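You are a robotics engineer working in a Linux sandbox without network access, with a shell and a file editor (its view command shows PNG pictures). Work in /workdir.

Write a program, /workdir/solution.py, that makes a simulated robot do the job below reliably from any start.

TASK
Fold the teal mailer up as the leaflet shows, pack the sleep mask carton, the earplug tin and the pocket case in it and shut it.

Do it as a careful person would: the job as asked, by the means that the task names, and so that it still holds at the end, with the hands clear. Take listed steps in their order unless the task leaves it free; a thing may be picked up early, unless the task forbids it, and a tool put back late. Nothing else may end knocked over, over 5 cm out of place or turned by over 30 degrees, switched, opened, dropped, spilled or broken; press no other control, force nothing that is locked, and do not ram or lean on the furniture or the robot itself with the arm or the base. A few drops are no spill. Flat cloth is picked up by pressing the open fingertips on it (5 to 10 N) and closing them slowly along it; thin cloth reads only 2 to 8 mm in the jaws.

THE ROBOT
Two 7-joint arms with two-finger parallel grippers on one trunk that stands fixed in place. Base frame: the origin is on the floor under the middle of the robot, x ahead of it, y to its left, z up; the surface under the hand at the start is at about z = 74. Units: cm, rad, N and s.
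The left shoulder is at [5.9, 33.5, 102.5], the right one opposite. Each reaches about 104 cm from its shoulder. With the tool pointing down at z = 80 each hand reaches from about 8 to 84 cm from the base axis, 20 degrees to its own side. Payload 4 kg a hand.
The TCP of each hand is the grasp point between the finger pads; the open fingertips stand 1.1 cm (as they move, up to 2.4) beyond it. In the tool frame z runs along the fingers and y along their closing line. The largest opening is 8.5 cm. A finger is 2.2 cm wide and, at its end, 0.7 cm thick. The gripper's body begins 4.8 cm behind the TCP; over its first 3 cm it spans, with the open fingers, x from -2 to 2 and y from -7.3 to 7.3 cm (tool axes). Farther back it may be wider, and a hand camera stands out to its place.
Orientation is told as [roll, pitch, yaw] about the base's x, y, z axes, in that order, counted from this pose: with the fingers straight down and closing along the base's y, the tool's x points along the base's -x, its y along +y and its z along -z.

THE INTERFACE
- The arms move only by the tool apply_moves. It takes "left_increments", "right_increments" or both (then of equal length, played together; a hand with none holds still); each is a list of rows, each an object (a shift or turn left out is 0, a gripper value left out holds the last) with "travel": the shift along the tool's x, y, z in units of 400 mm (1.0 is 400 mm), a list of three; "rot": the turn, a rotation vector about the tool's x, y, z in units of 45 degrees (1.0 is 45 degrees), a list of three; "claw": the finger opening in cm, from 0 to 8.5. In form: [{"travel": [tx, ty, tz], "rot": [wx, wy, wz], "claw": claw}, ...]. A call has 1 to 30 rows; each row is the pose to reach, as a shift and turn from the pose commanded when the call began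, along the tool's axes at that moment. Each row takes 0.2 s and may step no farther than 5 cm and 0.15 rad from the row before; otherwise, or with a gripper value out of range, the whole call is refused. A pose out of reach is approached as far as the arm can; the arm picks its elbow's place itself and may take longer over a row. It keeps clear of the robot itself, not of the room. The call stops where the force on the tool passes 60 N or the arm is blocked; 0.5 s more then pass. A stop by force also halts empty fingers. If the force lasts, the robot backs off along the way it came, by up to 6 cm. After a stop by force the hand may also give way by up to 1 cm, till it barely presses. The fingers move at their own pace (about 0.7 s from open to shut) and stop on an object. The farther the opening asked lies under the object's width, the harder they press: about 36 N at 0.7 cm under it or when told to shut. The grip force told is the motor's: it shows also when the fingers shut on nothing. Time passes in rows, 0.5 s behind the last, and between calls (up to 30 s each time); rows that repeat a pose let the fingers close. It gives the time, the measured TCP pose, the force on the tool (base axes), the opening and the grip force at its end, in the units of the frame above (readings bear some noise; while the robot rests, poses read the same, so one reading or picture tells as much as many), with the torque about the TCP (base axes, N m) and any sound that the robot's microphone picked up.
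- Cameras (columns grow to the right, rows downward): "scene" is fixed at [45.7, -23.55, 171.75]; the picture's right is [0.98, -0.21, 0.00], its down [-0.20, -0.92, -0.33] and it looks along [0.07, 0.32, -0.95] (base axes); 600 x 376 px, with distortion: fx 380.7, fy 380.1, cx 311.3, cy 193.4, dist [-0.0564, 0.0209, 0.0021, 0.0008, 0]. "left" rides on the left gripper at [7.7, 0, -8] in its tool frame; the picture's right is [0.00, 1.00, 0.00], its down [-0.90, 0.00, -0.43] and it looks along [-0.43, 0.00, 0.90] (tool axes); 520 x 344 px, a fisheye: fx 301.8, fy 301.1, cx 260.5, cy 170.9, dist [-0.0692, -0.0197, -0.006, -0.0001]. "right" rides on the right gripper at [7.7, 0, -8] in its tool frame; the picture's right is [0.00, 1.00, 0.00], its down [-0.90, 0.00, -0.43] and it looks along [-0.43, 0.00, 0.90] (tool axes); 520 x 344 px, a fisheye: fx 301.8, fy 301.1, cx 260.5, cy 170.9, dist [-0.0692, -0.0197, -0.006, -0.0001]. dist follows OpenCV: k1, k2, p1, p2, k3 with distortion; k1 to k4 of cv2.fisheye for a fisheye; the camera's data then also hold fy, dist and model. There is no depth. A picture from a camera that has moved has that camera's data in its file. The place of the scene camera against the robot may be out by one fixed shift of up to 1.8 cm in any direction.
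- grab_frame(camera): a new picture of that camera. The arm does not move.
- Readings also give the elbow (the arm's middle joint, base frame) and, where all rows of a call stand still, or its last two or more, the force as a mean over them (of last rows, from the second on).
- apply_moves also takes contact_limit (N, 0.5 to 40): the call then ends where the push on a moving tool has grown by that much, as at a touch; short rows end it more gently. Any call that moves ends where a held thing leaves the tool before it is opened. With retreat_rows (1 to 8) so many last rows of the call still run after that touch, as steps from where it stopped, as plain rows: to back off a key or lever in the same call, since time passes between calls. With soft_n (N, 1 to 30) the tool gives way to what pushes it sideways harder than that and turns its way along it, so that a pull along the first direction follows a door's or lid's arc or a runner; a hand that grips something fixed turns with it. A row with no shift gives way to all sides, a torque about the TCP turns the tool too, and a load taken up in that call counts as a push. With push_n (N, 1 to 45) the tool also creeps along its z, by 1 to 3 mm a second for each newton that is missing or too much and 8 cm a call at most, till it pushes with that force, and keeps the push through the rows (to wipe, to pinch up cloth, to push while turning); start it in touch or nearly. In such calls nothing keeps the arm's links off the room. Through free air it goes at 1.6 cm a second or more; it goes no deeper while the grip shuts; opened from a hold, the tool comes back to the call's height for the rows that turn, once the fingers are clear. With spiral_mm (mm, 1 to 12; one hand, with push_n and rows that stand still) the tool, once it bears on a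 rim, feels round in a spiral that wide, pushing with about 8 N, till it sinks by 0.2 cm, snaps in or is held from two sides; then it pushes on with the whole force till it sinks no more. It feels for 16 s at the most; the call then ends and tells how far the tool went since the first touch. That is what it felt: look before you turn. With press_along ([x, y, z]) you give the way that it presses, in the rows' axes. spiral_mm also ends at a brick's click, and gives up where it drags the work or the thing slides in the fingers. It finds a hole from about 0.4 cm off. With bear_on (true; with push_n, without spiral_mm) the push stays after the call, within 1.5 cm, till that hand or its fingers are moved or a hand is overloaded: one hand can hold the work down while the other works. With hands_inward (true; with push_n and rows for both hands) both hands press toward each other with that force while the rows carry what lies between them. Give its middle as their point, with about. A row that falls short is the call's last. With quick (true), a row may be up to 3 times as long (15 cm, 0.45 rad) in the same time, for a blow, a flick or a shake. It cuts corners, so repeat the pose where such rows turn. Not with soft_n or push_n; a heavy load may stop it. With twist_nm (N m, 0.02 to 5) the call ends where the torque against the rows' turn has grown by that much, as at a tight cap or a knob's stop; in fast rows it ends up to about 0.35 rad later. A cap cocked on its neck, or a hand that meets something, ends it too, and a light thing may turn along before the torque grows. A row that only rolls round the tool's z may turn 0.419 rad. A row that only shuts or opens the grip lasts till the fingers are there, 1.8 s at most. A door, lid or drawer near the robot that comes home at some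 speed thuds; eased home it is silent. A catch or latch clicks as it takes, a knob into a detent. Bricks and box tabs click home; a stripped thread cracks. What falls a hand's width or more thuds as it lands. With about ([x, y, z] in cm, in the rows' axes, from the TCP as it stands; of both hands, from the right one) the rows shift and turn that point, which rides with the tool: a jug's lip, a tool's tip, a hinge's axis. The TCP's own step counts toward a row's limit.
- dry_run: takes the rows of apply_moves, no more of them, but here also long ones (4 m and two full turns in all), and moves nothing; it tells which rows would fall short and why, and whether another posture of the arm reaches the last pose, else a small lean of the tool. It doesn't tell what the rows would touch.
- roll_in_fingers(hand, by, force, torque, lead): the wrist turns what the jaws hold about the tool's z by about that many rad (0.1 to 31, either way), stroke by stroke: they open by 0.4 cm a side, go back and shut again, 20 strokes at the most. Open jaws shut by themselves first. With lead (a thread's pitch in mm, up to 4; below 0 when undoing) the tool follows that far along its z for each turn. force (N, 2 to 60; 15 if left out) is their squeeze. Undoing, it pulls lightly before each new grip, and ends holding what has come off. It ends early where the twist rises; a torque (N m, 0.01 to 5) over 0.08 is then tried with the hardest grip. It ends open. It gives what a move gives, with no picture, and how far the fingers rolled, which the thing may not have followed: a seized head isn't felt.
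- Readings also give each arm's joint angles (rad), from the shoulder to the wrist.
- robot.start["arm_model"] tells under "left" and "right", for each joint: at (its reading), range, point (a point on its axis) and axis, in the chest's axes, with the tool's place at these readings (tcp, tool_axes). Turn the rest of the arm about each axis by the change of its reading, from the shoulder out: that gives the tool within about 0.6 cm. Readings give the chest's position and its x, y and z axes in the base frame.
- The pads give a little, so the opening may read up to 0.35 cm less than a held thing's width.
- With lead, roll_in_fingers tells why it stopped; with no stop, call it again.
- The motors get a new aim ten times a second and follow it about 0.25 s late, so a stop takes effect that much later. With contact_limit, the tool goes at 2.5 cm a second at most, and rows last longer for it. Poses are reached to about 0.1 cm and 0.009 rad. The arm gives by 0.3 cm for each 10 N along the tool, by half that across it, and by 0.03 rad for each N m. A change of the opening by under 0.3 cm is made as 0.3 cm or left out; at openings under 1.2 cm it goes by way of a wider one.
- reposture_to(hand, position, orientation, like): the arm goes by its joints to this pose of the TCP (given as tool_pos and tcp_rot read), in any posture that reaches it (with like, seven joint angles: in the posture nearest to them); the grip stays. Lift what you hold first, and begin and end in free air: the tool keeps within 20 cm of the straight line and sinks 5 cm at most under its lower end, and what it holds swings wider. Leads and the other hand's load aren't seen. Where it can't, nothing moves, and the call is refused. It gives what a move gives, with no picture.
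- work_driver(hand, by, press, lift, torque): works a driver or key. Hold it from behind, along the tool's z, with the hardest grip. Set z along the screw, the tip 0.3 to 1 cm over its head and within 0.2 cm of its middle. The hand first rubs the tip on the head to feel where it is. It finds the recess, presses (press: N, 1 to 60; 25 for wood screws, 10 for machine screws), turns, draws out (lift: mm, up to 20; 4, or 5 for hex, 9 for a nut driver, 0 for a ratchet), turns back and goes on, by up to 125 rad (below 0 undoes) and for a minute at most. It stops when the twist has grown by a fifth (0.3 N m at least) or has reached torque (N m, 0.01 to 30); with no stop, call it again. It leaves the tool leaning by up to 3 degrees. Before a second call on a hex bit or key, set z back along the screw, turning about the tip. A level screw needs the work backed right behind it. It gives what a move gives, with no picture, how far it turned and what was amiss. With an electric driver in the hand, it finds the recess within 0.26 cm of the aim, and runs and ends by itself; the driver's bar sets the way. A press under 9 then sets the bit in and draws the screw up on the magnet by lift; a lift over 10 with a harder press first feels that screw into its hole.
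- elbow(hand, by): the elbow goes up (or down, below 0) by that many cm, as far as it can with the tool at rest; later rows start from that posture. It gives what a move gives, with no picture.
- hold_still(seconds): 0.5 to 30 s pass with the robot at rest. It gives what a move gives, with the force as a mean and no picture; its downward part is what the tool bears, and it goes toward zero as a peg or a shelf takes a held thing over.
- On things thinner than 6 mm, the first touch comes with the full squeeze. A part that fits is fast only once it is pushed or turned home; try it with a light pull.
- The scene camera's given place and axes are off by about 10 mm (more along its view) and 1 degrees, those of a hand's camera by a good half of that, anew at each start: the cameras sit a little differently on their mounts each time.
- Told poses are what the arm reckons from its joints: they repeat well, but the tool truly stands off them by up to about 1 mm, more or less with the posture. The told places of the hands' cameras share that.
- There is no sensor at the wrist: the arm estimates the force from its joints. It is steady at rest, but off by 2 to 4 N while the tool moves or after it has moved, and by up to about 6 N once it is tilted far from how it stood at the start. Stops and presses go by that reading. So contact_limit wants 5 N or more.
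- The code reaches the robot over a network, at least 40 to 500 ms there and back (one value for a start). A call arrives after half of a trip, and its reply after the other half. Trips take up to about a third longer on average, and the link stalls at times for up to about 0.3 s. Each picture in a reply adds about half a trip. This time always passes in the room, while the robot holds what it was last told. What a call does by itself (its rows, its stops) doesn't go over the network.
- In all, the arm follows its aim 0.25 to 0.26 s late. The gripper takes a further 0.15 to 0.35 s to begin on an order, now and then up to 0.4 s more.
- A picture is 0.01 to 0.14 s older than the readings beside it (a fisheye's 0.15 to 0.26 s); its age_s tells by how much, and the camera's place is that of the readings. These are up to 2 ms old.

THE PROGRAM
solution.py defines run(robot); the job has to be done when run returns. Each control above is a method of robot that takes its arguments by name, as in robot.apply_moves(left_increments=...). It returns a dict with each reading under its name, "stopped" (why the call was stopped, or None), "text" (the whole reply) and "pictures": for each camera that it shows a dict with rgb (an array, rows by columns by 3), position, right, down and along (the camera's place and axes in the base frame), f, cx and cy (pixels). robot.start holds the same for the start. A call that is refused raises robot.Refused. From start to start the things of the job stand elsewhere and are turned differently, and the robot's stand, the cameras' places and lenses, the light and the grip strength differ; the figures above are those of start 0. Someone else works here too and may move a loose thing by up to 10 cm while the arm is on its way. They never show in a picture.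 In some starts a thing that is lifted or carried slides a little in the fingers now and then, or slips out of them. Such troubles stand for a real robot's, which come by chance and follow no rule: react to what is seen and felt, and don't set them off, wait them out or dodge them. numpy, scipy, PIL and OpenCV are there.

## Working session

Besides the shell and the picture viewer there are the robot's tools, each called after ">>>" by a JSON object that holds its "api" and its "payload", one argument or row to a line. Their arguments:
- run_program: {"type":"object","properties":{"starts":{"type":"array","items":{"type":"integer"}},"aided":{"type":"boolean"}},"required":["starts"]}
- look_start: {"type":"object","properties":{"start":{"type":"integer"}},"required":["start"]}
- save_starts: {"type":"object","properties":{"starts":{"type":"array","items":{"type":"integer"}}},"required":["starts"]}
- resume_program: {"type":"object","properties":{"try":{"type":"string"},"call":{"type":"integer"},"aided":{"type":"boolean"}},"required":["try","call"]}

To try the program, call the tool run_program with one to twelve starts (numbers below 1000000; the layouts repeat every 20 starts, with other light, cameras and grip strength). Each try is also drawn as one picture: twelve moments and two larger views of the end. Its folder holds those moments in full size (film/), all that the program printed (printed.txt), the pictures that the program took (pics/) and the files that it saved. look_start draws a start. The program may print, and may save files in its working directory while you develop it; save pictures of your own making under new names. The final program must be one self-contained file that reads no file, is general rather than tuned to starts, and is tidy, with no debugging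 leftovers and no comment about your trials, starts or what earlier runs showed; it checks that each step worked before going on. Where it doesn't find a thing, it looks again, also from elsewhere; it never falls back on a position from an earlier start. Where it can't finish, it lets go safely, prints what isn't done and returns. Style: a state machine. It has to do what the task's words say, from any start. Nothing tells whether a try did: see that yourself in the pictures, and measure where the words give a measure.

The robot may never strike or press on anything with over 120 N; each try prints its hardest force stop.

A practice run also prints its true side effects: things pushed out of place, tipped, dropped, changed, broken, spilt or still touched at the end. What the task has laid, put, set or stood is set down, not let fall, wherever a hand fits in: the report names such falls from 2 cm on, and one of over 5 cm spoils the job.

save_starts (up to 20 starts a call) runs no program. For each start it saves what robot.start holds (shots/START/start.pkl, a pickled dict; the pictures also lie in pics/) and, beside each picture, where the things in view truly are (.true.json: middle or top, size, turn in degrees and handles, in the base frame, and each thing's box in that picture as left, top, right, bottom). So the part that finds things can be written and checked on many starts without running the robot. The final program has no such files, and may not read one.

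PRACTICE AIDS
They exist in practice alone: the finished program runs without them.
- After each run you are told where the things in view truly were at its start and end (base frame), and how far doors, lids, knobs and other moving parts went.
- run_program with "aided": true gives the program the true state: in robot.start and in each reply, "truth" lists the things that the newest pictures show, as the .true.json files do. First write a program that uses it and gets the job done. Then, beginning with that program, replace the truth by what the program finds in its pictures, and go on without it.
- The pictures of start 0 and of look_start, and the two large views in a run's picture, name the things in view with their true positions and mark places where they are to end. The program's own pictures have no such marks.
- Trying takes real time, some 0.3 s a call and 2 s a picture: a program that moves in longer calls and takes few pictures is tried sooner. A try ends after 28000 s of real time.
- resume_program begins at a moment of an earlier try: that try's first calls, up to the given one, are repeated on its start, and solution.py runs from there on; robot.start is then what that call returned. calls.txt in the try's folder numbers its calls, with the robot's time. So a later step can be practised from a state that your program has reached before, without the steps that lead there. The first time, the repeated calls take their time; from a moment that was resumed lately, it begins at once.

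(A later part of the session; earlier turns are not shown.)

>>> {"api": "resume_program", "payload": {
  "try": "028_start11",
  "call": 210,
  "aided": true
}}

```text
start 11: the program ran to its end; ended at 274 s after 33 calls; force stops 0; side effects: order box right inner is still touched; picture: runs/037_start11/film.png
truly, at the start (base frame, cm): teal mailer middle [48.5, 13.8, 74.1], turned -94.0 degrees; sleep mask carton middle [53.1, -23.8, 75.3], turned 148.0 degrees; teal mailer inside top [48.9, 13.8, 74.3], turned -94.0 degrees; earplug tin middle [57.2, -17.5, 75.3], turned 136.0 degrees; pocket case middle [60.8, -11.5, 75.3], turned 152.0 degrees; teal mailer left outer wall middle [49.4, 25.8, 74.1], turned to -0.0 degrees (shut 90.0, open 0.0); teal mailer left wall top middle [49.6, 29.3, 74.1], turned to 0.0 degrees (shut 90.0, open 0.0); teal mailer left back ear middle [57.9, 24.2, 74.1], turned to 0.0 degrees (shut 90.0, open 0.0); teal mailer left front ear middle [40.6, 25.4, 74.1], turned to -0.0 degrees (shut 90.0, open 0.0); teal mailer back wall middle [57.3, 13.2, 74.1], turned to -0.0 degrees (shut 90.0, open 0.0); order tray middle [57.0, -17.9, 74.5], turned 146.0 degrees; teal mailer left inner wall middle [49.9, 32.7, 74.1], turned to 0.0 degrees (shut 90.0, open 0.0); teal mailer front wall middle [39.7, 14.5, 74.1], turned to 0.0 degrees (shut 90.0, open 0.0); teal mailer left lid wing middle [66.6, 22.5, 74.1], turned to 0.0 degrees (shut 90.0, open 0.0); teal mailer lid middle [65.9, 12.5, 74.1], turned to -0.0 degrees (shut 90.0, open 0.0); teal mailer right outer wall middle [47.6, 1.9, 74.1], turned to -0.0 degrees (shut 90.0, open 0.0)
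truly, at the end (base frame, cm): teal mailer middle [48.1, 14.5, 74.1], turned -93.0 degrees; sleep mask carton middle [53.1, -23.8, 75.3], turned 148.0 degrees; teal mailer inside top [48.5, 14.5, 74.3], turned -93.0 degrees; earplug tin middle [57.2, -17.5, 75.3], turned 136.0 degrees; pocket case middle [60.8, -11.5, 75.3], turned 152.0 degrees; teal mailer right outer wall middle [47.6, 4.0, 76.8], turned to 58.0 degrees (shut 90.0, open 0.0); teal mailer right front ear middle [43.7, 6.1, 77.7], turned to 86.7 degrees (shut 90.0, open 0.0); teal mailer right inner wall middle [47.7, 5.5, 81.0], turned to 63.6 degrees (shut 90.0, open 0.0); teal mailer right back ear middle [51.8, 5.4, 77.7], turned to 79.5 degrees (shut 90.0, open 0.0); teal mailer right wall top middle [47.6, 2.4, 79.8], turned to 42.6 degrees (shut 90.0, open 0.0); teal mailer front wall middle [41.6, 14.8, 77.2], turned to 74.4 degrees (shut 90.0, open 0.0); teal mailer back wall middle [54.6, 14.2, 77.2], turned to 74.9 degrees (shut 90.0, open 0.0); teal mailer right lid wing middle [55.9, 4.2, 85.7], turned to 12.3 degrees (shut 90.0, open 0.0); teal mailer lid middle [56.8, 14.1, 85.5], turned to 0.1 degrees (shut 90.0, open 0.0); teal mailer left front ear middle [44.5, 23.4, 77.7], turned to 84.4 degrees (shut 90.0, open 0.0); teal mailer tuck flap middle [59.0, 14.0, 93.5], turned to -0.0 degrees (shut 90.0, open 0.0)
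truly, parts that move: teal mailer left outer wall turns from 90 (shut) to 0 (open) degrees: -0 at the start, -0 to -0 on the way, -0 at the end; teal mailer left wall top turns from 90 (shut) to 0 (open) degrees: 0 at the start, 0 to 0 on the way, 0 at the end; teal mailer left back ear turns from 90 (shut) to 0 (open) degrees: 0 at the start, 0 to 81.3 on the way, 81 at the end; teal mailer left front ear turns from 90 (shut) to 0 (open) degrees: -0 at the start, -0 to 84.7 on the way, 84.4 at the end; teal mailer back wall turns from 90 (shut) to 0 (open) degrees: -0 at the start, -0 to 74.9 on the way, 74.9 at the end; teal mailer left inner wall turns from 90 (shut) to 0 (open) degrees: 0 at the start, 0 to 0 on the way, 0 at the end; teal mailer front wall turns from 90 (shut) to 0 (open) degrees: 0 at the start, 0 to 88 on the way, 74.4 at the end; teal mailer left lid wing turns from 90 (shut) to 0 (open) degrees: 0 at the start, 0 to 0 on the way, 0 at the end
```

```bash
cd /workdir; dev/lg
```

```text
runs/037_start11
wide       |r [-0.48 -7.48  2.6 ] F[-2.6  2.   6.7] o8.66
    [48.3, 16.3, 74.1] -94.0 0 bw 73, fw 76, lfe 85, rbe 89, rfe 89, riw 94, rlw 12, row 88, rwt 43 
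8.2        |r [-0.51 -8.19  0.89] F[-1.6 -0.  -0.3] o8.51
    [48.0, 13.2, 74.1] -92.0 0 bw 73, fw 74, lbe 81, lfe 84, rbe 82, rfe 87, riw 61, rlw 12, row 69, rwt 38 
7.4        |r [-0.44 -8.21  0.24] F[-2.1 -1.2  4. ] o8.51
    [48.1, 14.4, 74.1] -92.0 0 bw 73, fw 74, lbe 81, lfe 84, rbe 80, rfe 87, riw 66, rlw 12, row 58, rwt 45 
6.8        |r [-0.41 -8.15  0.19] F[-3.9 -2.1 13. ] o8.59
    [48.1, 14.4, 74.1] -92.0 0 bw 73, fw 74, lbe 81, lfe 84, rbe 81, rfe 87, riw 66, rlw 12, row 58, rwt 45 
6.2        |r [-0.42 -8.03  0.13] F[-5.5 -3.6 21.5] o8.66
    [48.1, 14.4, 74.1] -92.0 0 bw 73, fw 74, lbe 81, lfe 84, rbe 83, rfe 87, riw 66, rlw 12, row 59, rwt 45 
5.6        |r [-0.38 -8.05  0.11] F[-8.7 -7.1 32.2] o8.66
    [48.2, 14.4, 74.1] -92.0 0 bw 74, fw 74, lbe 81, lfe 84, rbe 84, rfe 87, riw 66, rlw 12, row 59, rwt 45 
    [48.2, 14.4, 74.1] -92.0 0 bw 75, fw 74, lbe 81, lfe 84, rbe 84, rfe 87, riw 66, rlw 12, row 59, rwt 46 
    [48.1, 14.5, 74.1] -93.0 0 bw 75, fw 74, lfe 84, rbe 80, rfe 87, riw 64, rlw 12, row 58, rwt 43 
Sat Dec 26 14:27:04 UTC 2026
```

```bash
cd /workdir && ls runs | tail -8 && cat dev/lib1.py
```

```text
030_start11
031_start11
032_start11
033_start11
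034_start11
035_start11
036_start11
037_start11
import numpy as np, cv2, json
from scipy.spatial.transform import Rotation as Rot
np.set_printoptions(precision=2,suppress=True,linewidth=200)
R0=np.diag([-1.,1.,-1.]); L,Rt='left','right'
def unit(v):
    v=np.asarray(v,float); return v/np.linalg.norm(v)
def rot(ax,deg): return Rot.from_euler(ax,deg,degrees=True).as_matrix()
def rpy(r): return Rot.from_euler('xyz',r).as_matrix()@R0
def to_rpy(R): return Rot.from_matrix(R@R0).as_euler('xyz')
def tiplen(o): return 2.4-5.72+np.sqrt(5.75**2-(o/2-0.57)**2)
class Stop(Exception): pass
def log(*a):
    open('log.txt','a').write(' '.join(str(x) for x in a)+'\n')
class Rig:
    def __init__(s,robot):
        s.robot=robot; s.last=robot.start; s.cmd={}; s.truth={}
        for h in (L,Rt): s.sync(h)
        s.note(robot.start)
        s.c=np.zeros(3); s.M=np.eye(3)
    def note(s,r):
        for t in r.get('truth') or []: s.truth[t['name'].replace('teal mailer ','')]=t
    def setframe(s):
        m=s.truth['teal mailer']; s.c=np.array(m['centre'][:2]+[74.]); s.M=rot('z',m['yaw']+90)
    def pose(s,h): return np.array(s.last[h+'_tool_pos'],float),rpy(s.last[h+'_tcp_rot'])
    def sync(s,h): s.cmd[h]=s.pose(h)
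    def K(s,pt,R,claw=None,at=(0,0,2.4)):
        Q=s.M@R; return (s.c+s.M@np.asarray(pt,float)-Q@np.asarray(at,float),Q,claw)
    def tip(s,h,at=(0,0,2.4)):
        p,R=s.pose(h); return s.M.T@(p+R@np.asarray(at,float)-s.c)
    def path(s,h,keys,step=4.0,turn=0.13):
        p,R=s.cmd[h]; out=[]
        for k in keys:
            q,Q=k[0],k[1]; c=k[2] if len(k)>2 else None
            st=k[3] if len(k)>3 else step
            q=p if q is None else np.asarray(q,float); Q=R if Q is None else Q
            rv=Rot.from_matrix(R.T@Q).as_rotvec()
            n=max(1,int(np.ceil(max(np.linalg.norm(q-p)/st,np.linalg.norm(rv)/turn)-1e-6)))
            for i in range(1,n+1):
                out.append((p+(q-p)*i/n,R@Rot.from_rotvec(rv*i/n).as_matrix(),c))
            p,R=q,Q
        return out
    def rows(s,h,pts):
        p,R=s.cmd[h]; rows=[]
        for q,Q,c in pts:
            r={'travel':(R.T@(q-p)/40).tolist(),'rot':(Rot.from_matrix(R.T@Q).as_rotvec()/(np.pi/4)).tolist()}
            if c is not None: r['claw']=float(c)
            rows.append(r)
        return rows
    def play(s,paths,**kw):
        n=max(len(v) for v in paths.values())
        paths={h:v+[v[-1]]*(n-len(v)) for h,v in paths.items()}
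        for i in range(0,n,30):
            a={h+'_increments':s.rows(h,v[i:i+30]) for h,v in paths.items()}
            s.last=s.robot.apply_moves(**a,**kw); s.note(s.last)
            extra=[l for l in s.last['text'].split('\n') if not l.startswith(('left_','right_','chest','clock','left joints','right joints'))]
            if extra: log('   !',extra)
            if s.last['stopped']:
                for h in paths: s.sync(h)
                return s.last['stopped']
            for h,v in paths.items():
                s.cmd[h]=v[min(i+29,n-1)][:2]
            if any('out of reach' in l or 'short' in l for l in extra): raise Stop()
    def go(s,h,*keys,step=4.0,turn=0.13,**kw):
        return s.play({h:s.path(h,keys,step,turn)},**kw)
    def both(s,lk,rk,step=4.0,turn=0.13,**kw):
        return s.play({L:s.path(L,lk,step,turn),Rt:s.path(Rt,rk,step,turn)},**kw)
    def st(s,tag="",hands=(L,Rt)):
        log(f"{tag:10s}",*[f"|{h[0]} {s.tip(h)} F{(s.M.T@np.array(s.last[h+'_force'])).round(1)} o{s.last[h+'_opening']}" for h in hands])
    def pic(s,c,show=True,only=None):
        r=s.robot.grab_frame(camera=c); s.note(r)
        if show and r.get('truth'):
            T={t['name'].replace('teal mailer ',''):t for t in r['truth']}
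            m=T.get('teal mailer',{})
            log('   ',c,m.get('centre'),m.get('yaw'),m.get('tilt'),', '.join(f"{''.join(w[0] for w in n.split())} {t['now']:.0f}" for n,t in sorted(T.items()) if 'now' in t and abs(t['now'])>0.4))
        return r['pictures'][c]

def run(robot):
    import traceback
    try: main(robot)
    except Exception: log(traceback.format_exc()[-900:])
def yawR(d): return rot('z',d)@R0
def carry(g,h,hinge,out,Ln,R,amax,push=0.75,cam=None,stops=(25,45)):
    K=g.K; hinge=np.array(hinge+(0,),float); out=np.array(out+(0,),float); up=np.array([0,0,1.])
    at=(-1.1 if R[:,0]@out>0 else 1.1,0,2.4)
    def P(r,a=0,z=0): a=np.radians(a); return K(hinge+out*r*np.cos(a)+up*(r*np.sin(a)+z),R,0,at)
    g.go(h,P(Ln+1,0,4),P(Ln+1,0,0.5),P(Ln+1,0,-0.25)+(0.3,))
    z0=g.tip(h,at)[2]; F0=np.array(g.last[h+'_force'])
    g.go(h,P(Ln+1,0,z0),P(Ln-push,0,z0-0.03),step=0.4); g.st('edge')
    log('   contact r',(g.tip(h,at)-hinge)@out,'z0',z0)
    a0=0
    for a1 in tuple(stops)+(amax,):
        n=int(np.ceil((a1-a0)/5))
        g.go(h,*[P(Ln-push*(1-0.45*min(a,45)/45),a,z0+0.13*(1-np.cos(np.radians(a)))) for a in np.linspace(a0,a1,n+1)[1:]]); g.st(f'lift {a1}',[h]); a0=a1
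        if cam: g.pic(cam)
    g.go(h,P(Ln+1.5,amax))
    if cam: g.pic(cam)
UP=np.array([0,0,1.])
def two(g,A,B,out,lean=0,o=8.5):
    """pose with the inner corners of the two open fingertips at A and B (mailer frame); tool x points along out"""
    y=unit(B-A); x=out*np.cos(np.radians(lean))-UP*np.sin(np.radians(lean)); x=unit(x-y*(x@y)); z=np.cross(x,y)
    if z[2]>0: y=-y; z=-z
    return g.K((A+B)/2,np.c_[x,y,z],o,(-1.1,0,tiplen(o)))
def ori(yaw,lu=0,lv=0):
    """tool down at this yaw, wrist leaned toward (lu,lv) degrees"""
    return Rot.from_rotvec(np.radians([-lv,lu,0])).as_matrix()@yawR(yaw)
def cs(a): return np.cos(np.radians(a)),np.sin(np.radians(a))
def pin(g,h,u,v,R,depth=1.5,z=0.27,pre=(0,0),high=9):
    K=g.K; low=z+1.1*abs(R[2,0])+0.45*abs(R[2,1])
    g.go(h,K((u,v,high),R,0),K((u,v,low+1.0),R,0))
    g.go(h,K((u,v,low),R),K((u+pre[0],v+pre[1],low-depth),R),step=0.5); g.st('pin',[h])
def lift(g,h,dz=10):
    p,R=g.cmd[h]; g.go(h,(p+[0,0,2.0],R,None,0.7),(p+[0,0,dz],R))
def walk(g,h,amax,push=0.6,cam=L):
    hinge=np.array([-5.65,0,0]); out=np.array([-1.,0,0]); al=np.cross(UP,out)*4.6; Ln=6.25
    def P(ra,za,rb,zb,lean=0): return two(g,hinge+al+out*ra+UP*za,hinge-al+out*rb+UP*zb,out,lean)
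    g.go(h,P(Ln+1,4,Ln+1.5,4),P(Ln+1,.5,Ln+1.5,.5),P(Ln+1,-.25,Ln+1.5,-.25)+(0.3,))
    z0=g.tip(h,(-1.1,0,1.1))[2]-0.03; r=Ln-push
    g.go(h,P(Ln+1,z0,Ln+1.5,z0),P(r,z0-.1,r+.5,z0),step=0.4); g.st('edge',[h])
    g.go(h,P(r-.1,z0+1.0,r+.5,z0),P(r+.5,z0+1.0,r-.1,z0),P(r+.4,z0+.6,r-.2,z0+.6),turn=0.04); g.pic(cam)
    for aa in ((22,30,40),(50,60,70),(80,90,100),(amax,)):
        ks=[]
        for a in aa:
            c,s=cs(a); rho=np.interp(a,[0,60,90],[Ln,Ln,5.2]); 
            rr=np.interp(a,[0,60,90],[r,r,5.0])*c; z=rho*s-np.interp(a,[22,60,90],[1.1,1.2,0])
            ks.append(P(rr,z,rr,z,np.interp(a,[15,70],[0,22])))
        g.go(h,*ks,step=0.8); g.st(f'a {a}',[h]); g.pic(cam)
    g.go(h,P(3,6,3,6,22),P(Ln,8,Ln,8,20)); g.pic(cam)
def W(g,a,r,v,o,lv=0,dz=0,yaw=270):
    c,s=cs(a); return g.K((-5.65-r*c,v,0.135+r*s+dz),rot('y',a-90)@ori(yaw,0,lv),o)
def setf(g,x,y,yaw): g.c=np.array([x,y,74.]); g.M=rot('z',yaw+90)
def state(g,tag='',cams=('scene',L,Rt)):
    T={}
    for c in cams:
        r=g.robot.grab_frame(camera=c); g.note(r)
        T.update({t['name'].replace('teal mailer ',''):t for t in r['truth']})
    m=T.get('teal mailer',{}); ab=lambda n:''.join(w[0] for w in n.split())
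    miss=[ab(n) for n in ('front wall','back wall','lid') if n not in T]
    log('  ',tag,m.get('centre'),m.get('yaw'),m.get('tilt'),', '.join(f"{ab(n)} {t['now']:.0f}" for n,t in sorted(T.items()) if 'now' in t and abs(t['now'])>2.5),'?'+','.join(miss) if miss else '')
def ear(g,h,end,side,emax,u0=5.65,rho=3.6,z=3.0,rep=None):
    """end: +1 back, -1 front; side: +1 left, -1 right"""
    R=ori(90*side,0,65*side)
    def P(e,gap=0,dz=0):
        c,s=cs(e); t=0.135+0.6*abs(c)+0.45*abs(s)+gap
        return g.K((end*(u0-rho*s+t*c),side*(8.5+rho*c+t*s),z+dz),R,0)
    p=P(0,1.8); away=g.M@np.array([0,side*5.,0])
    g.go(h,(p[0]+away+[0,0,6],R,0),(p[0]+away,R,0),p)
    for e0,e1 in ((0,45),(60,90),(100,125),(130,emax)):
        g.go(h,*[P(e) for e in np.linspace(e0,e1,4)],step=2)
    state(g,cams=(h,))
    g.go(h,*[P(e) for e in np.linspace(emax-15,50,6)]); p=P(50); g.go(h,(p[0]+away+[0,0,4],R,0)); state(g,'rest')

def turned(g,k,pt,axis,deg):
    c=g.c+g.M@np.asarray(pt,float); Q=Rot.from_rotvec(np.radians(deg)*(g.M@np.asarray(axis,float))).as_matrix()
    return (c+Q@(k[0]-c),Q@k[1],None)
def raise_side(g,h,hold,side):
    K=g.K; R=ori(90*side,0,65*side); base=g.cmd[hold]
    def P(a,r=10.8):
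        c,s=cs(a); return K((0,side*(8.83+r*c+0.9*s),0.135+r*s-0.9*c),R,0)
    g.play({hold:g.path(hold,[turned(g,base,(0,-8.83*side,0),(side,0,0),14)],turn=0.06),h:g.path(h,[K((0,side*26,9),R,0)])})
    g.go(h,K((0,side*25,3.4),R),K((0,side*19.3,3.4),R)); state(g,'under')
    g.go(hold,base+(None,),turn=0.06); state(g,'down')
    g.go(h,*[P(a) for a in np.linspace(30,60,4)],step=2); state(g,'60')
    g.go(h,*[P(a) for a in np.linspace(70,102,4)],step=2); state(g,'102')
    g.go(h,*[P(a) for a in np.linspace(90,30,7)],K((0,side*26,9),R),step=2); state(g,'rest')
def roll_side(g,h,side,w=5):
    K=g.K; R=ori(0)
    def T(v,z,o=w): return K((0,side*v,z),R,o,(0,-side*(o/2+.35),tiplen(o)))
    g.go(h,K((0,side*26,14),ori(45*side,0,30*side),w),T(22,10),T(21,6.5))
    ks=[T(8.83+1.2+13*cs(a)[0],13*cs(a)[1]-2.3) for a in (45,55,65,75,85)]
    g.go(h,*ks,step=2); state(g,'up')
    for v,z in ((8.2,10.6),(6.5,9.8),(5.2,8.4),(4.7,6.7),(4.7,5),(4.7,3.5)):
        g.go(h,T(v,z),step=1); g.st(f'{v} {z}',[h]); state(g,cams=('scene',h))
    for o in (3,1.8,0):
        v=8.48-max(0,o-1)*0.23
        g.go(h,K((0,side*v,2.2),R,o,(0,0,tiplen(max(o,1)))),step=1); g.st(f'o {o}',[h]); state(g,cams=('scene',h))
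    g.go(h,K((0,side*8.48,2.2),R,3),K((0,side*8.48,12),R,3)); state(g,'open')

def press_ears(g,h,side,lv=12):
    K=g.K
    def P(o,z,du=0,lu=0): return K((du,side*8.75,z),ori(270*side,lu,lv*side),o,(0,0,tiplen(o)))
    g.go(h,P(7.1,12),P(7.1,7.5)); 
    g.go(h,P(7.1,6.5),P(7.1,5.8),step=0.5); g.st('touch',[h]); state(g)
    g.go(h,*[P(7.1-3.8*t,5.8-1.2*t,-0.5*t,-6*t) for t in np.linspace(0.125,1,8)]); g.st('drawn',[h]); state(g)
def nudge(g,h,side,amax=95):
    K=g.K; R=ori(90*side,0,65*side)
    def B(a,r=10.5,v=9.0):
        c,s=cs(a); return K((5.65+r*c+0.8*s,side*v,0.135+r*s-0.8*c),R,0)
    g.go(h,K((4,side*26,14),R,0),B(55,10.5,22),B(55))
    g.go(h,B(70),B(85),B(amax),step=1.5); state(g,'nudge')
    g.go(h,B(85),B(72),step=0.5); g.go(h,B(60),B(60,12,22)); state(g,'nudged')
def BW(g,a,side,r=5.5,v=6,lean=None,az=None,off=1.0):
    """finger on the outer face of the back wall"""
    lean=np.interp(a,[60,100,140],[65,55,35]) if lean is None else lean
    az=np.interp(a,[100,140],[40,0]) if az is None else az
    c,s=cs(a); R=rot('z',-side*az)@ori(90*side,0,lean*side)
    return g.K((5.65+r*c+off*s,side*v,0.135+r*s-off*c),R,0)
def nudge(g,h,side,amax=94):
    K=g.K
    g.go(h,K((6,side*24,16),ori(90*side,0,45*side),0),BW(g,50,side,7,18),BW(g,55,side))
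    g.go(h,*[BW(g,a,side) for a in (70,85,amax)],step=1.); g.st('nudge',[h]); state(g,'nudge')
    g.go(h,BW(g,85,side),BW(g,72,side),step=0.4); g.go(h,BW(g,55,side),BW(g,50,side,7,18),K((6,side*24,16),ori(90*side,0,45*side),0)); state(g,'nudged')
def pinch_front(g,h,a=74,lean=25):
    side=1 if h==L else -1; yaw=270*side; v=4.5*side; lv=lean*side
    g.go(h,W(g,a,14,v,5,lv,yaw=yaw),W(g,a,8,v,5,lv,yaw=yaw),W(g,a,3,v,5,lv,yaw=yaw))
    g.go(h,W(g,a,3,v,0,lv,yaw=yaw)); g.go(h,W(g,90,3,v,0,lv,yaw=yaw)); g.st('pinch',[h]); state(g)
def unpinch(g,h,a=76,lean=25):
    side=1 if h==L else -1; yaw=270*side; v=4.5*side; lv=lean*side
    g.go(h,W(g,a,3,v,None,lv,yaw=yaw)); g.go(h,W(g,a,3,v,4,lv,yaw=yaw)); g.go(h,W(g,a,3,v,4,lv,yaw=yaw),W(g,a,13,v,4,lv,yaw=yaw))
def pinch_front(g,h,a=74,lean=20,v=3.3):
    side=1 if h==L else -1; yaw=270*side; v=v*side; lv=lean*side
    g.go(h,W(g,a,14,v,5,lv,yaw=yaw),W(g,a,8,v,5,lv,yaw=yaw),W(g,a,3,v,5,lv,yaw=yaw))
    g.go(h,W(g,a,3,v,0,lv,yaw=yaw)); g.go(h,W(g,90,3,v,0,lv,yaw=yaw)); g.st('pinch',[h]); state(g)
def unpinch(g,h,a=88,lean=20,v=3.3):
    side=1 if h==L else -1; yaw=270*side; v=v*side; lv=lean*side
    g.go(h,W(g,a,3,v,None,lv,yaw=yaw)); g.go(h,W(g,a,3,v,4,lv,yaw=yaw)); g.go(h,W(g,a,3,v,4,lv,yaw=yaw),W(g,a,13,v+2*side,4,lv,yaw=yaw))
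def TT(g,side,v,z,o=5): return g.K((0,side*v,z),ori(0),o,(0,-side*(o/2+.35),tiplen(o)))
def roll_half(g,h,side,w=5):
    K=g.K; T=lambda v,z: TT(g,side,v,z)
    g.go(h,K((0,side*26,14),ori(45*side,0,30*side),w),T(22,10),T(21,6.5))
    g.go(h,*[T(8.83+1.2+13*cs(a)[0],13*cs(a)[1]-2.3) for a in (45,55,65,75,85)],step=2); state(g,'up')
    g.go(h,T(8.2,10.6),T(6.5,9.8),T(5.2,8.4),T(4.7,6.4),step=1); g.st('half',[h]); state(g,cams=('scene',h))
def roll_end(g,h,side):
    K=g.K; T=lambda v,z: TT(g,side,v,z); R=ori(0)
    for v,z in ((4.7,5),(4.7,3.5)):
        g.go(h,T(v,z),step=1); g.st(f'{v} {z}',[h]); state(g,cams=('scene',h))
    for o in (3,1.8,1.2,0):
        v=8.48-max(0,o-1)*0.23
        g.go(h,K((0,side*v,2.2),R,o,(0,0,tiplen(max(o,1)))),step=1); g.st(f'o {o}',[h]); state(g,cams=('scene',h))
    g.go(h,K((0,side*8.48,2.2),R,3)); g.go(h,K((0,side*8.48,2.2),R,3),K((0,side*8.48,12),R,3)); state(g,'open')
def press_ears(g,h,side,lv=15):
    K=g.K
    def P(o,z): return K((0,side*8.8,z),ori(270*side,0,lv*side),o,(0,0,tiplen(o)))
    g.go(h,P(7.1,13),P(7.1,7.5)); state(g,'above')
    g.go(h,P(7.1,6.7),P(7.1,5.9),step=0.5); g.st('touch',[h]); state(g)
    g.go(h,*[P(7.1-3.4*t,5.9-1.5*t) for t in np.linspace(0.125,1,8)]); g.st('drawn',[h]); state(g)
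def press_ears(g,h,side,lv=62):
    K=g.K
    def P(o,z,v=7.7): return K((0,side*v,z),ori(90*side,0,lv*side),o,(-1.1,0,tiplen(o)))
    g.go(h,K((-3,side*18,16),ori(180*side,0,30*side),7.1),P(7.1,9,16),P(7.1,7.3)); state(g,'above')
    g.go(h,P(7.1,6.2),P(7.1,5.4),step=0.5); g.st('touch',[h]); state(g)
    g.go(h,*[P(7.1-3.6*t,5.4-1.1*t) for t in np.linspace(0.125,1,8)]); g.st('drawn',[h]); state(g)
def press_back_ear(g,h,side,d0,lu=-30,lv=8,a=2.2,depth=0.7):
    K=g.K; R=ori(270*side,lu,lv*side)
    def P(d,dz): c,s=cs(d); return K((5.65-a*c+5.95*s+0.5,side*8.75,0.135+a*s+5.95*c+0.33+dz),R,0)
    g.go(h,K((0,side*11,16),R,0),P(d0,1.5)); state(g,'above')
    g.go(h,P(d0,0.3),P(d0,-0.4),step=0.4); g.st('touch',[h]); state(g)
    g.go(h,*[P(d,-depth) for d in np.linspace(d0-2,-2,8)]); g.st('drawn',[h]); state(g)
def ear(g,h,end,side,emax,u0=5.65,rho=3.6,z=3.0,e0=0):
    """end: +1 back, -1 front; side: +1 left, -1 right"""
    def P(e,gap=0,dz=0):
        R=rot('z',side*np.interp(e,[70,150],[0,18])*(end>0))@ori(90*side,0,65*side)
        c,s=cs(e); t=0.135+0.6*abs(c)+0.45*abs(s)+gap
        return g.K((end*(u0-rho*s+t*c),side*(8.5+rho*c+t*s),z+dz),R,0)
    p=P(e0,1.8); away=g.M@np.array([0,side*5.,0]); R=p[1]
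    g.go(h,(p[0]+away+[0,0,6],R,0),(p[0]+away,R,0),p,*[P(e) for e in np.linspace(e0,emax,14)],step=3)
    state(g,cams=(h,))
    p=P(50); g.go(h,*[P(e) for e in np.linspace(emax-15,50,6)],(p[0]+away+[0,0,4],R,0)); state(g,'rest')
def roll_end(g,h,side,u=0):
    K=g.K; T=lambda v,z: TT(g,side,v,z); R=ori(0)
    for v,z in ((4.7,5),(4.7,3.5)):
        g.go(h,T(v,z),step=1); g.st(f'{v} {z}',[h]); state(g,cams=('scene',h))
    for o in (3,2.2,1.7,1.25,0,1.25,3):
        v=8.48-max(0,o-1)*0.4
        g.go(h,K((0,side*v,2.2),R,o,(0,0,tiplen(max(o,1)))),step=1); g.st(f'o {o}',[h]); state(g,cams=('scene',h))
def close_roll(g,h,side,u=0):
    K=g.K
    def C(o,z): return K((u,side*(8.97-max(o,0.9)/2),z),ori(0),o,(0,0,tiplen(max(o,1))))
    for o,z in ((2.5,1.75),(2.1,1.45),(1.7,1.15),(1.3,0.85),(0,0.6)):
        g.go(h,C(o,z),step=0.08); g.st(f'{o} {z}',[h]); state(g,cams=('scene',h))
    g.go(h,K((u,side*8.5,1.4),ori(0),3)); state(g,'open',cams=('scene',h))
    g.go(h,K((u,side*8.5,8),ori(0),3),K((u,side*8.2,8),ori(0),0)); 
    for z in (6.5,6.0,5.5):
        g.go(h,K((u,side*8.2,z),ori(0),0),step=0.3); g.st(f'{z}',[h]); state(g,cams=('scene',h))
    g.go(h,K((u,side*8.2,11),ori(0),0)); state(g,'off')
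```

```bash
cd /workdir && cat dev/exp.py; cat dev/lg; for r in 018 020 021; do echo "=== $r"; awk '/^def main/,0' runs/${r}_start11/solution.py; done
```

```text
def main(robot):
    g=Rig(robot); setf(g,48.5,14.5,-94); K=g.K
    def P(v,z,o): return K((-0.5,-v,z),ori(0),o,(0,0,-4.8))
    lift(g,L,6)
    g.go(Rt,P(7.2,12,8),P(7.8,9.5,8.5),step=0.7); g.st('wide',[Rt]); state(g)
    for z in (8.2,7.4,6.8,6.2,5.6):
        g.go(Rt,P(8.2,z,8.5),step=0.3); g.st(f'{z}',[Rt]); state(g)
    g.robot.hold_still(seconds=5); state(g)
    g.go(Rt,P(8.2,8,8.5),step=0.5); state(g)
#!/bin/bash
cd /workdir; for D in $(ls -d runs/* | tail -${1:-1}); do echo $D; cat $D/log.txt; tail -${2:-5} $D/printed.txt 2>/dev/null | cut -c1-250; done; date
=== 018
def main(robot):
    g=Rig(robot); g.setframe(); K=g.K
    g.both([K((0,5,18),ori(90),0),K((3,3,14),ori(180,20,10),0)],[K((-14.5,-10,14),R0,8.5)]); 
    pin(g,L,2.5,2,ori(180,20,10),1.4,pre=(-0.6,0))
    walk(g,Rt,118)
    g.go(Rt,K((-10,-25,16),R0,0))
    lift(g,L,12); g.pic(L); g.setframe()
    # pinch
    def W(a,r,v,o,lv=0):
        c,s=cs(a); return K((-5.65-r*c,v,0.135+r*s),rot('y',a-90)@ori(270,0,lv),o)
    g.go(L,K((-5,4,14),ori(270),8.5),W(70,10,4,8.5),W(70,3,4,7)); g.pic(L)
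    g.go(L,W(70,3,4,0)); g.st('pinch',[L]); g.pic('scene')
    for a in (90,115,130,137):
        a0=a-20
        g.go(L,*[W(x,3,4,0) for x in np.linspace(max(70,a0),a,4)]); g.st(f'a {a}',[L]); g.pic('scene')
    g.go(L,*[W(x,3,4,0) for x in np.linspace(130,75,7)]); g.st(f'back',[L]); g.pic('scene')
    p,R,_=W(75,3,4,0)
    g.go(L,(p+[0,0,8],R)); g.st('up',[L]); g.pic('scene');g.pic(Rt)
=== 020
def main(robot):
    g=Rig(robot); setf(g,48.3,13.7,-94); K=g.K
    RS=ori(-90,0,-65)
    g.both([W(g,70,3,4,None,dz=20)],[K((5,-24,14),ori(-60,0,-30),0),K((15.2,-18,9),RS,0)]); g.pic('scene')
    g.go(Rt,K((15.2,-17,3.4),RS),K((15.2,-9.5,3.4),RS)); g.st('under'); g.pic('scene')
    g.go(L,W(g,70,3,4,None,dz=0.1),step=2); g.pic('scene')
    op=(0,0,1.1)
    g.go(L,W(g,70,3,4,8.5,dz=0.1),K((-6.3,3,3),ori(270,4),8.5,op)); g.pic('scene')
    g.go(L,K((-6.3,3,0.6),ori(270,4),8.5,op),K((-6.3,3,-0.6),ori(270,4),8.5,op),step=0.5); g.st('pin'); g.pic('scene')
    def B(a,r=9.5):
        c,s=cs(a); return K((5.65+r*c+1.15*s,-9.5,0.135+r*s-1.15*c),RS)
    for a0,a1 in ((30,55),(60,85)):
        g.go(Rt,*[B(a) for a in np.linspace(a0,a1,4)]); g.st(f'a {a1}',[Rt]); g.pic('scene')
    g.go(Rt,*[B(a) for a in np.linspace(75,35,5)]); g.pic('scene')
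    R2=ori(270,0,15)
    g.go(L,K((-6.3,3,2),ori(270,4),8.5,op),K((-6.3,3,8),ori(270,4),8.5,op),K((-4,18.5,8),R2,8.5,op),K((0,18.5,5),R2,8.5,op),K((0,18.5,1.5),R2,8.5,op))
    g.go(L,K((0,18.5,0.5),R2,8.5,op),K((0,18.5,-0.7),R2,8.5,op),step=0.5); g.st('pin'); g.pic('scene')
    for a0,a1 in ((40,100),(105,125),(128,137),(139,145)):
        g.go(Rt,*[B(a) for a in np.linspace(a0,a1,7)]); g.st(f'a {a1}',[Rt]); g.pic('scene')
    g.go(Rt,*[B(a) for a in np.linspace(135,55,9)],K((15,-18,8),RS)); g.pic('scene'); g.pic(Rt)
=== 021
def main(robot):
    g=Rig(robot); setf(g,47.9,13.8,-95); K=g.K
    def B(a,r=9.5,v=-9.5,ln=65):
        c,s=cs(a); return K((5.65+r*c+1.15*s,v,0.135+r*s-1.15*c),ori(-90,0,-ln))
    state(g,'137')
    g.go(Rt,B(135,6,-5,35),step=1.5); state(g,'slid')
    for a in (143,149,154):
        g.go(Rt,B(a,6,-5,35),step=1); g.st(f'a {a}',[Rt]); state(g)
    g.go(Rt,B(135,6,-5,35),B(135),*[B(a) for a in np.linspace(125,55,8)],K((15,-18,8),ori(-90,0,-65)),step=2); state(g,'rest')
```

```bash
cd /workdir && ls runs/035_start11 runs/035_start11/pics | tail -30; for r in 022 023 024 027 028 030 032 034 035; do echo "=== $r"; awk '/^def main/,0' runs/${r}_start11/solution.py; done; cat runs/035_start11/log.txt
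```

```text
303_right.json
303_right.png
305_scene.json
305_scene.png
306_right.json
306_right.png
308_scene.json
308_scene.png
309_right.json
309_right.png
311_scene.json
311_scene.png
312_right.json
312_right.png
314_scene.json
314_scene.png
315_right.json
315_right.png
317_scene.json
317_scene.png
318_left.json
318_left.png
319_right.json
319_right.png
321_scene.json
321_scene.png
322_left.json
322_left.png
323_right.json
323_right.png
=== 022
def main(robot):
    g=Rig(robot); setf(g,47.8,13.8,-96); K=g.K
    g.cmd[L]=K((0,18.5,-0.7),ori(270,0,15),8.5,(0,0,1.1))[:2]
    g.both([K((0,18.5,1.5),ori(270,0,15),8.5,(0,0,1.1)),K((0,19,11),ori(270,0,15),8.5),W(g,80,11,4.5,6,20)],[K((12,-22,14),ori(-45,0,-50),0),K((10,-20,12),ori(0,0,-50),0)])
    state(g); g.setframe()
    g.go(L,W(g,78,3,4.5,6,20),W(g,78,3,4.5,0,20)); g.go(L,W(g,90,2.9,4.5,0,20)); g.st('pinch',[L]); state(g); g.setframe()
    ear(g,Rt,1,-1,150,u0=6.2)
    ear(g,Rt,-1,-1,150)
=== 023
def main(robot):
    g=Rig(robot); setf(g,47.8,13.8,-96); K=g.K
    g.cmd[L]=K((0,18.5,-0.7),ori(270,0,15),8.5,(0,0,1.1))[:2]
    g.go(L,K((0,18.5,1.5),ori(270,0,15),8.5,(0,0,1.1)),K((0,19,11),ori(270,0,15),8.5),W(g,80,11,4.5,6,30))
    state(g); g.setframe()
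    g.go(L,W(g,78,3,4.5,6,30),W(g,78,3,4.5,0,30)); g.go(L,W(g,90,2.9,4.5,0,30)); g.st('pinch',[L]); state(g); g.setframe()
    ear(g,Rt,1,-1,165,u0=6.0)
    ear(g,Rt,-1,-1,160)
    raise_side(g,Rt,L,-1)
    roll_side(g,Rt,-1)
=== 024
def main(robot):
    g=Rig(robot); setf(g,48.4,14.1,-94); K=g.K
    g.go(L,W(g,88,3,4.5,5,30),W(g,85,12,10,5,30),K((-3,24,14),ori(180,0,50),0),K((5,24,12),ori(90,0,65),0))
    g.go(Rt,K((-2,-22,22),ori(-180,0,-40),6),W(g,80,14,-9,6,-20,yaw=-270),W(g,80,10,-6,6,-20,yaw=-270))
    state(g); g.setframe()
    g.go(Rt,W(g,80,3,-4.5,5,-20,yaw=-270),W(g,80,3,-4.5,0,-20,yaw=-270)); g.go(Rt,W(g,90,2.9,-4.5,0,-20,yaw=-270)); g.st('pinch',[Rt]); state(g); g.setframe()
    ear(g,L,1,1,168,u0=6.0)
    ear(g,L,-1,1,160)
    g.go(L,K((0,20,16),ori(180,0,30),7),K((0,14,16),ori(270,0,12),7))
    g.go(Rt,W(g,90,3,-4.5,4,-20,yaw=-270),W(g,85,14,-8,5,-20,yaw=-270),K((-4,-22,22),ori(-180,0,-30),6),K((-2,-26,18),ori(-90,0,-30),5))
    state(g); g.setframe()
    press_ears(g,L,1)
    g.setframe()
    roll_side(g,Rt,-1)
=== 027
def main(robot):
    g=Rig(robot); setf(g,47.8,13.8,-96); K=g.K
    def B(a,r=9.5,v=-9.5,ln=65):
        c,s=cs(a); return K((5.65+r*c+1.15*s,v,0.135+r*s-1.15*c),ori(-90,0,-ln))
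    g.go(Rt,B(135,5.7,-3,30),step=1.5)
    for a in (154,162,170,178):
        g.go(Rt,B(a,5.7,-3,30),step=1); g.st(f'a {a}',[Rt]); state(g)
    g.go(Rt,*[BW(g,a,-1) for a in np.linspace(140,90,6)],step=2); g.go(Rt,BW(g,72,-1),step=0.4); g.go(Rt,BW(g,55,-1),BW(g,50,-1,7,18),K((4,-24,18),ori(-120,0,-30))); state(g,'rest')
    lift(g,L,14); state(g,'unpinned'); g.setframe()
    g.go(Rt,K((-8,-14,20),ori(-200,0,-20)))
    pinch_front(g,Rt)
    g.go(L,K((0,24,16),ori(180,0,30),0),K((6,24,14),ori(90,0,50),0))
    ear(g,L,1,1,168,u0=5.9)
    ear(g,L,-1,1,163)
=== 028
def main(robot):
    g=Rig(robot); setf(g,48.5,14.4,-94); K=g.K
    unpinch(g,Rt,80,20,4.5)
    g.both([K((0,20,16),ori(180,0,30),5),K((-6,10,16),ori(270,0,15),5)],[K((-4,-22,22),ori(-180,0,-30),6),K((-2,-26,18),ori(-90,0,-30),5)])
    state(g); g.setframe()
    pinch_front(g,L); g.setframe()
    roll_half(g,Rt,-1)
    unpinch(g,L); state(g,'let go')
    press_ears(g,L,1)
    roll_end(g,Rt,-1)
=== 030
def main(robot):
    g=Rig(robot); setf(g,48.5,14.5,-94); K=g.K
    press_back_ear(g,L,1,17)
    roll_end(g,Rt,-1)
=== 032
def main(robot):
    g=Rig(robot); setf(g,47.6,13.9,-96); K=g.K
    g.go(L,K((0,24,16),ori(180,0,30),0),K((6,24,14),ori(90,0,50),0))
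    ear(g,L,1,1,168,u0=5.9,e0=-45)
    ear(g,L,-1,1,163)
    raise_side(g,L,Rt,1)
    nudge(g,L,1)
    roll_half(g,L,1)
    roll_end(g,L,1)
=== 034
def main(robot):
    g=Rig(robot); setf(g,48.5,14.5,-94); K=g.K
    def C(o,z): return K((0,-(8.97-max(o,0.9)/2),z),ori(0),o,(0,0,tiplen(max(o,1))))
    for o,z in ((2.5,1.75),(2.1,1.45),(1.7,1.15),(1.3,0.85),(0,0.6)):
        g.go(Rt,C(o,z),step=0.08); g.st(f'{o} {z}',[Rt]); state(g,cams=('scene',Rt))
    g.go(Rt,C(3,0.6)); state(g,cams=('scene',Rt))
=== 035
def main(robot):
    g=Rig(robot); setf(g,48.8,15.0,-94); K=g.K
    p,R=g.cmd[Rt]
    g.go(Rt,(p+[0,0,9],R,3),step=1.5); state(g,'up')
    g.go(Rt,K((-0.5,-8.2,8),ori(0),0)); 
    for z in (6.8,6.5,6.2,5.9,5.6):
        g.go(Rt,K((-0.5,-8.2,z),ori(0),0),step=0.2); g.st(f'{z}',[Rt]); state(g,cams=('scene',Rt))
    g.go(Rt,K((-0.5,-8.2,11),ori(0),0)); state(g,'off')
    lift(g,L,8); state(g,'free')
   up [48.8, 15.0, 74.1] -94.0 0 bw 91, lbe 90, lfe 85, rfe 90, riw 109, rlw 8, row 90, rwt 70 ?fw
6.8        |r [-0.43 -8.18  6.79] F[-1.5  0.7  0.7] o0.0
    [48.8, 15.0, 74.1] -94.0 0 bw 91, lbe 90, lfe 85, rfe 90, riw 109, rlw 8, row 90, rwt 70 ?fw
6.5        |r [-0.42 -8.15  6.76] F[-2.   0.1  4.5] o0.0
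    [48.8, 15.0, 74.1] -94.0 0 bw 91, lbe 90, lfe 85, rfe 90, riw 108, rlw 8, row 90, rwt 71 ?fw
6.2        |r [-0.43 -8.11  6.73] F[-2.9 -1.2  9. ] o0.0
    [48.8, 15.0, 74.1] -94.0 0 bw 91, lbe 91, lfe 85, rfe 90, riw 102, rlw 8, row 90, rwt 77 ?fw
   ! ['heard: click, click']
5.9        |r [-0.43 -8.07  6.68] F[-3.2 -0.2 11.8] o0.0
    [48.8, 15.0, 74.1] -94.0 0 bw 91, lbe 91, lfe 85, rfe 90, riw 100, rlw 8, row 90, rwt 80 ?fw
5.6        |r [-0.42 -8.05  6.67] F[-4.2 -1.6 16.5] o0.0
    [48.8, 15.0, 74.1] -94.0 0 bw 91, lbe 91, lfe 85, rfe 90, riw 99, rlw 8, row 90, rwt 80 ?fw
   off [48.8, 15.0, 74.1] -94.0 0 bw 91, lbe 91, lfe 85, rfe 90, riw 99, rlw 8, row 90, rwt 81 ?fw
   free [48.7, 15.0, 74.1] -94.0 0 fw 88, lbe 82, lfe 85, rfe 90, riw 99, rlw 8, row 90, rwt 81 ?bw
```

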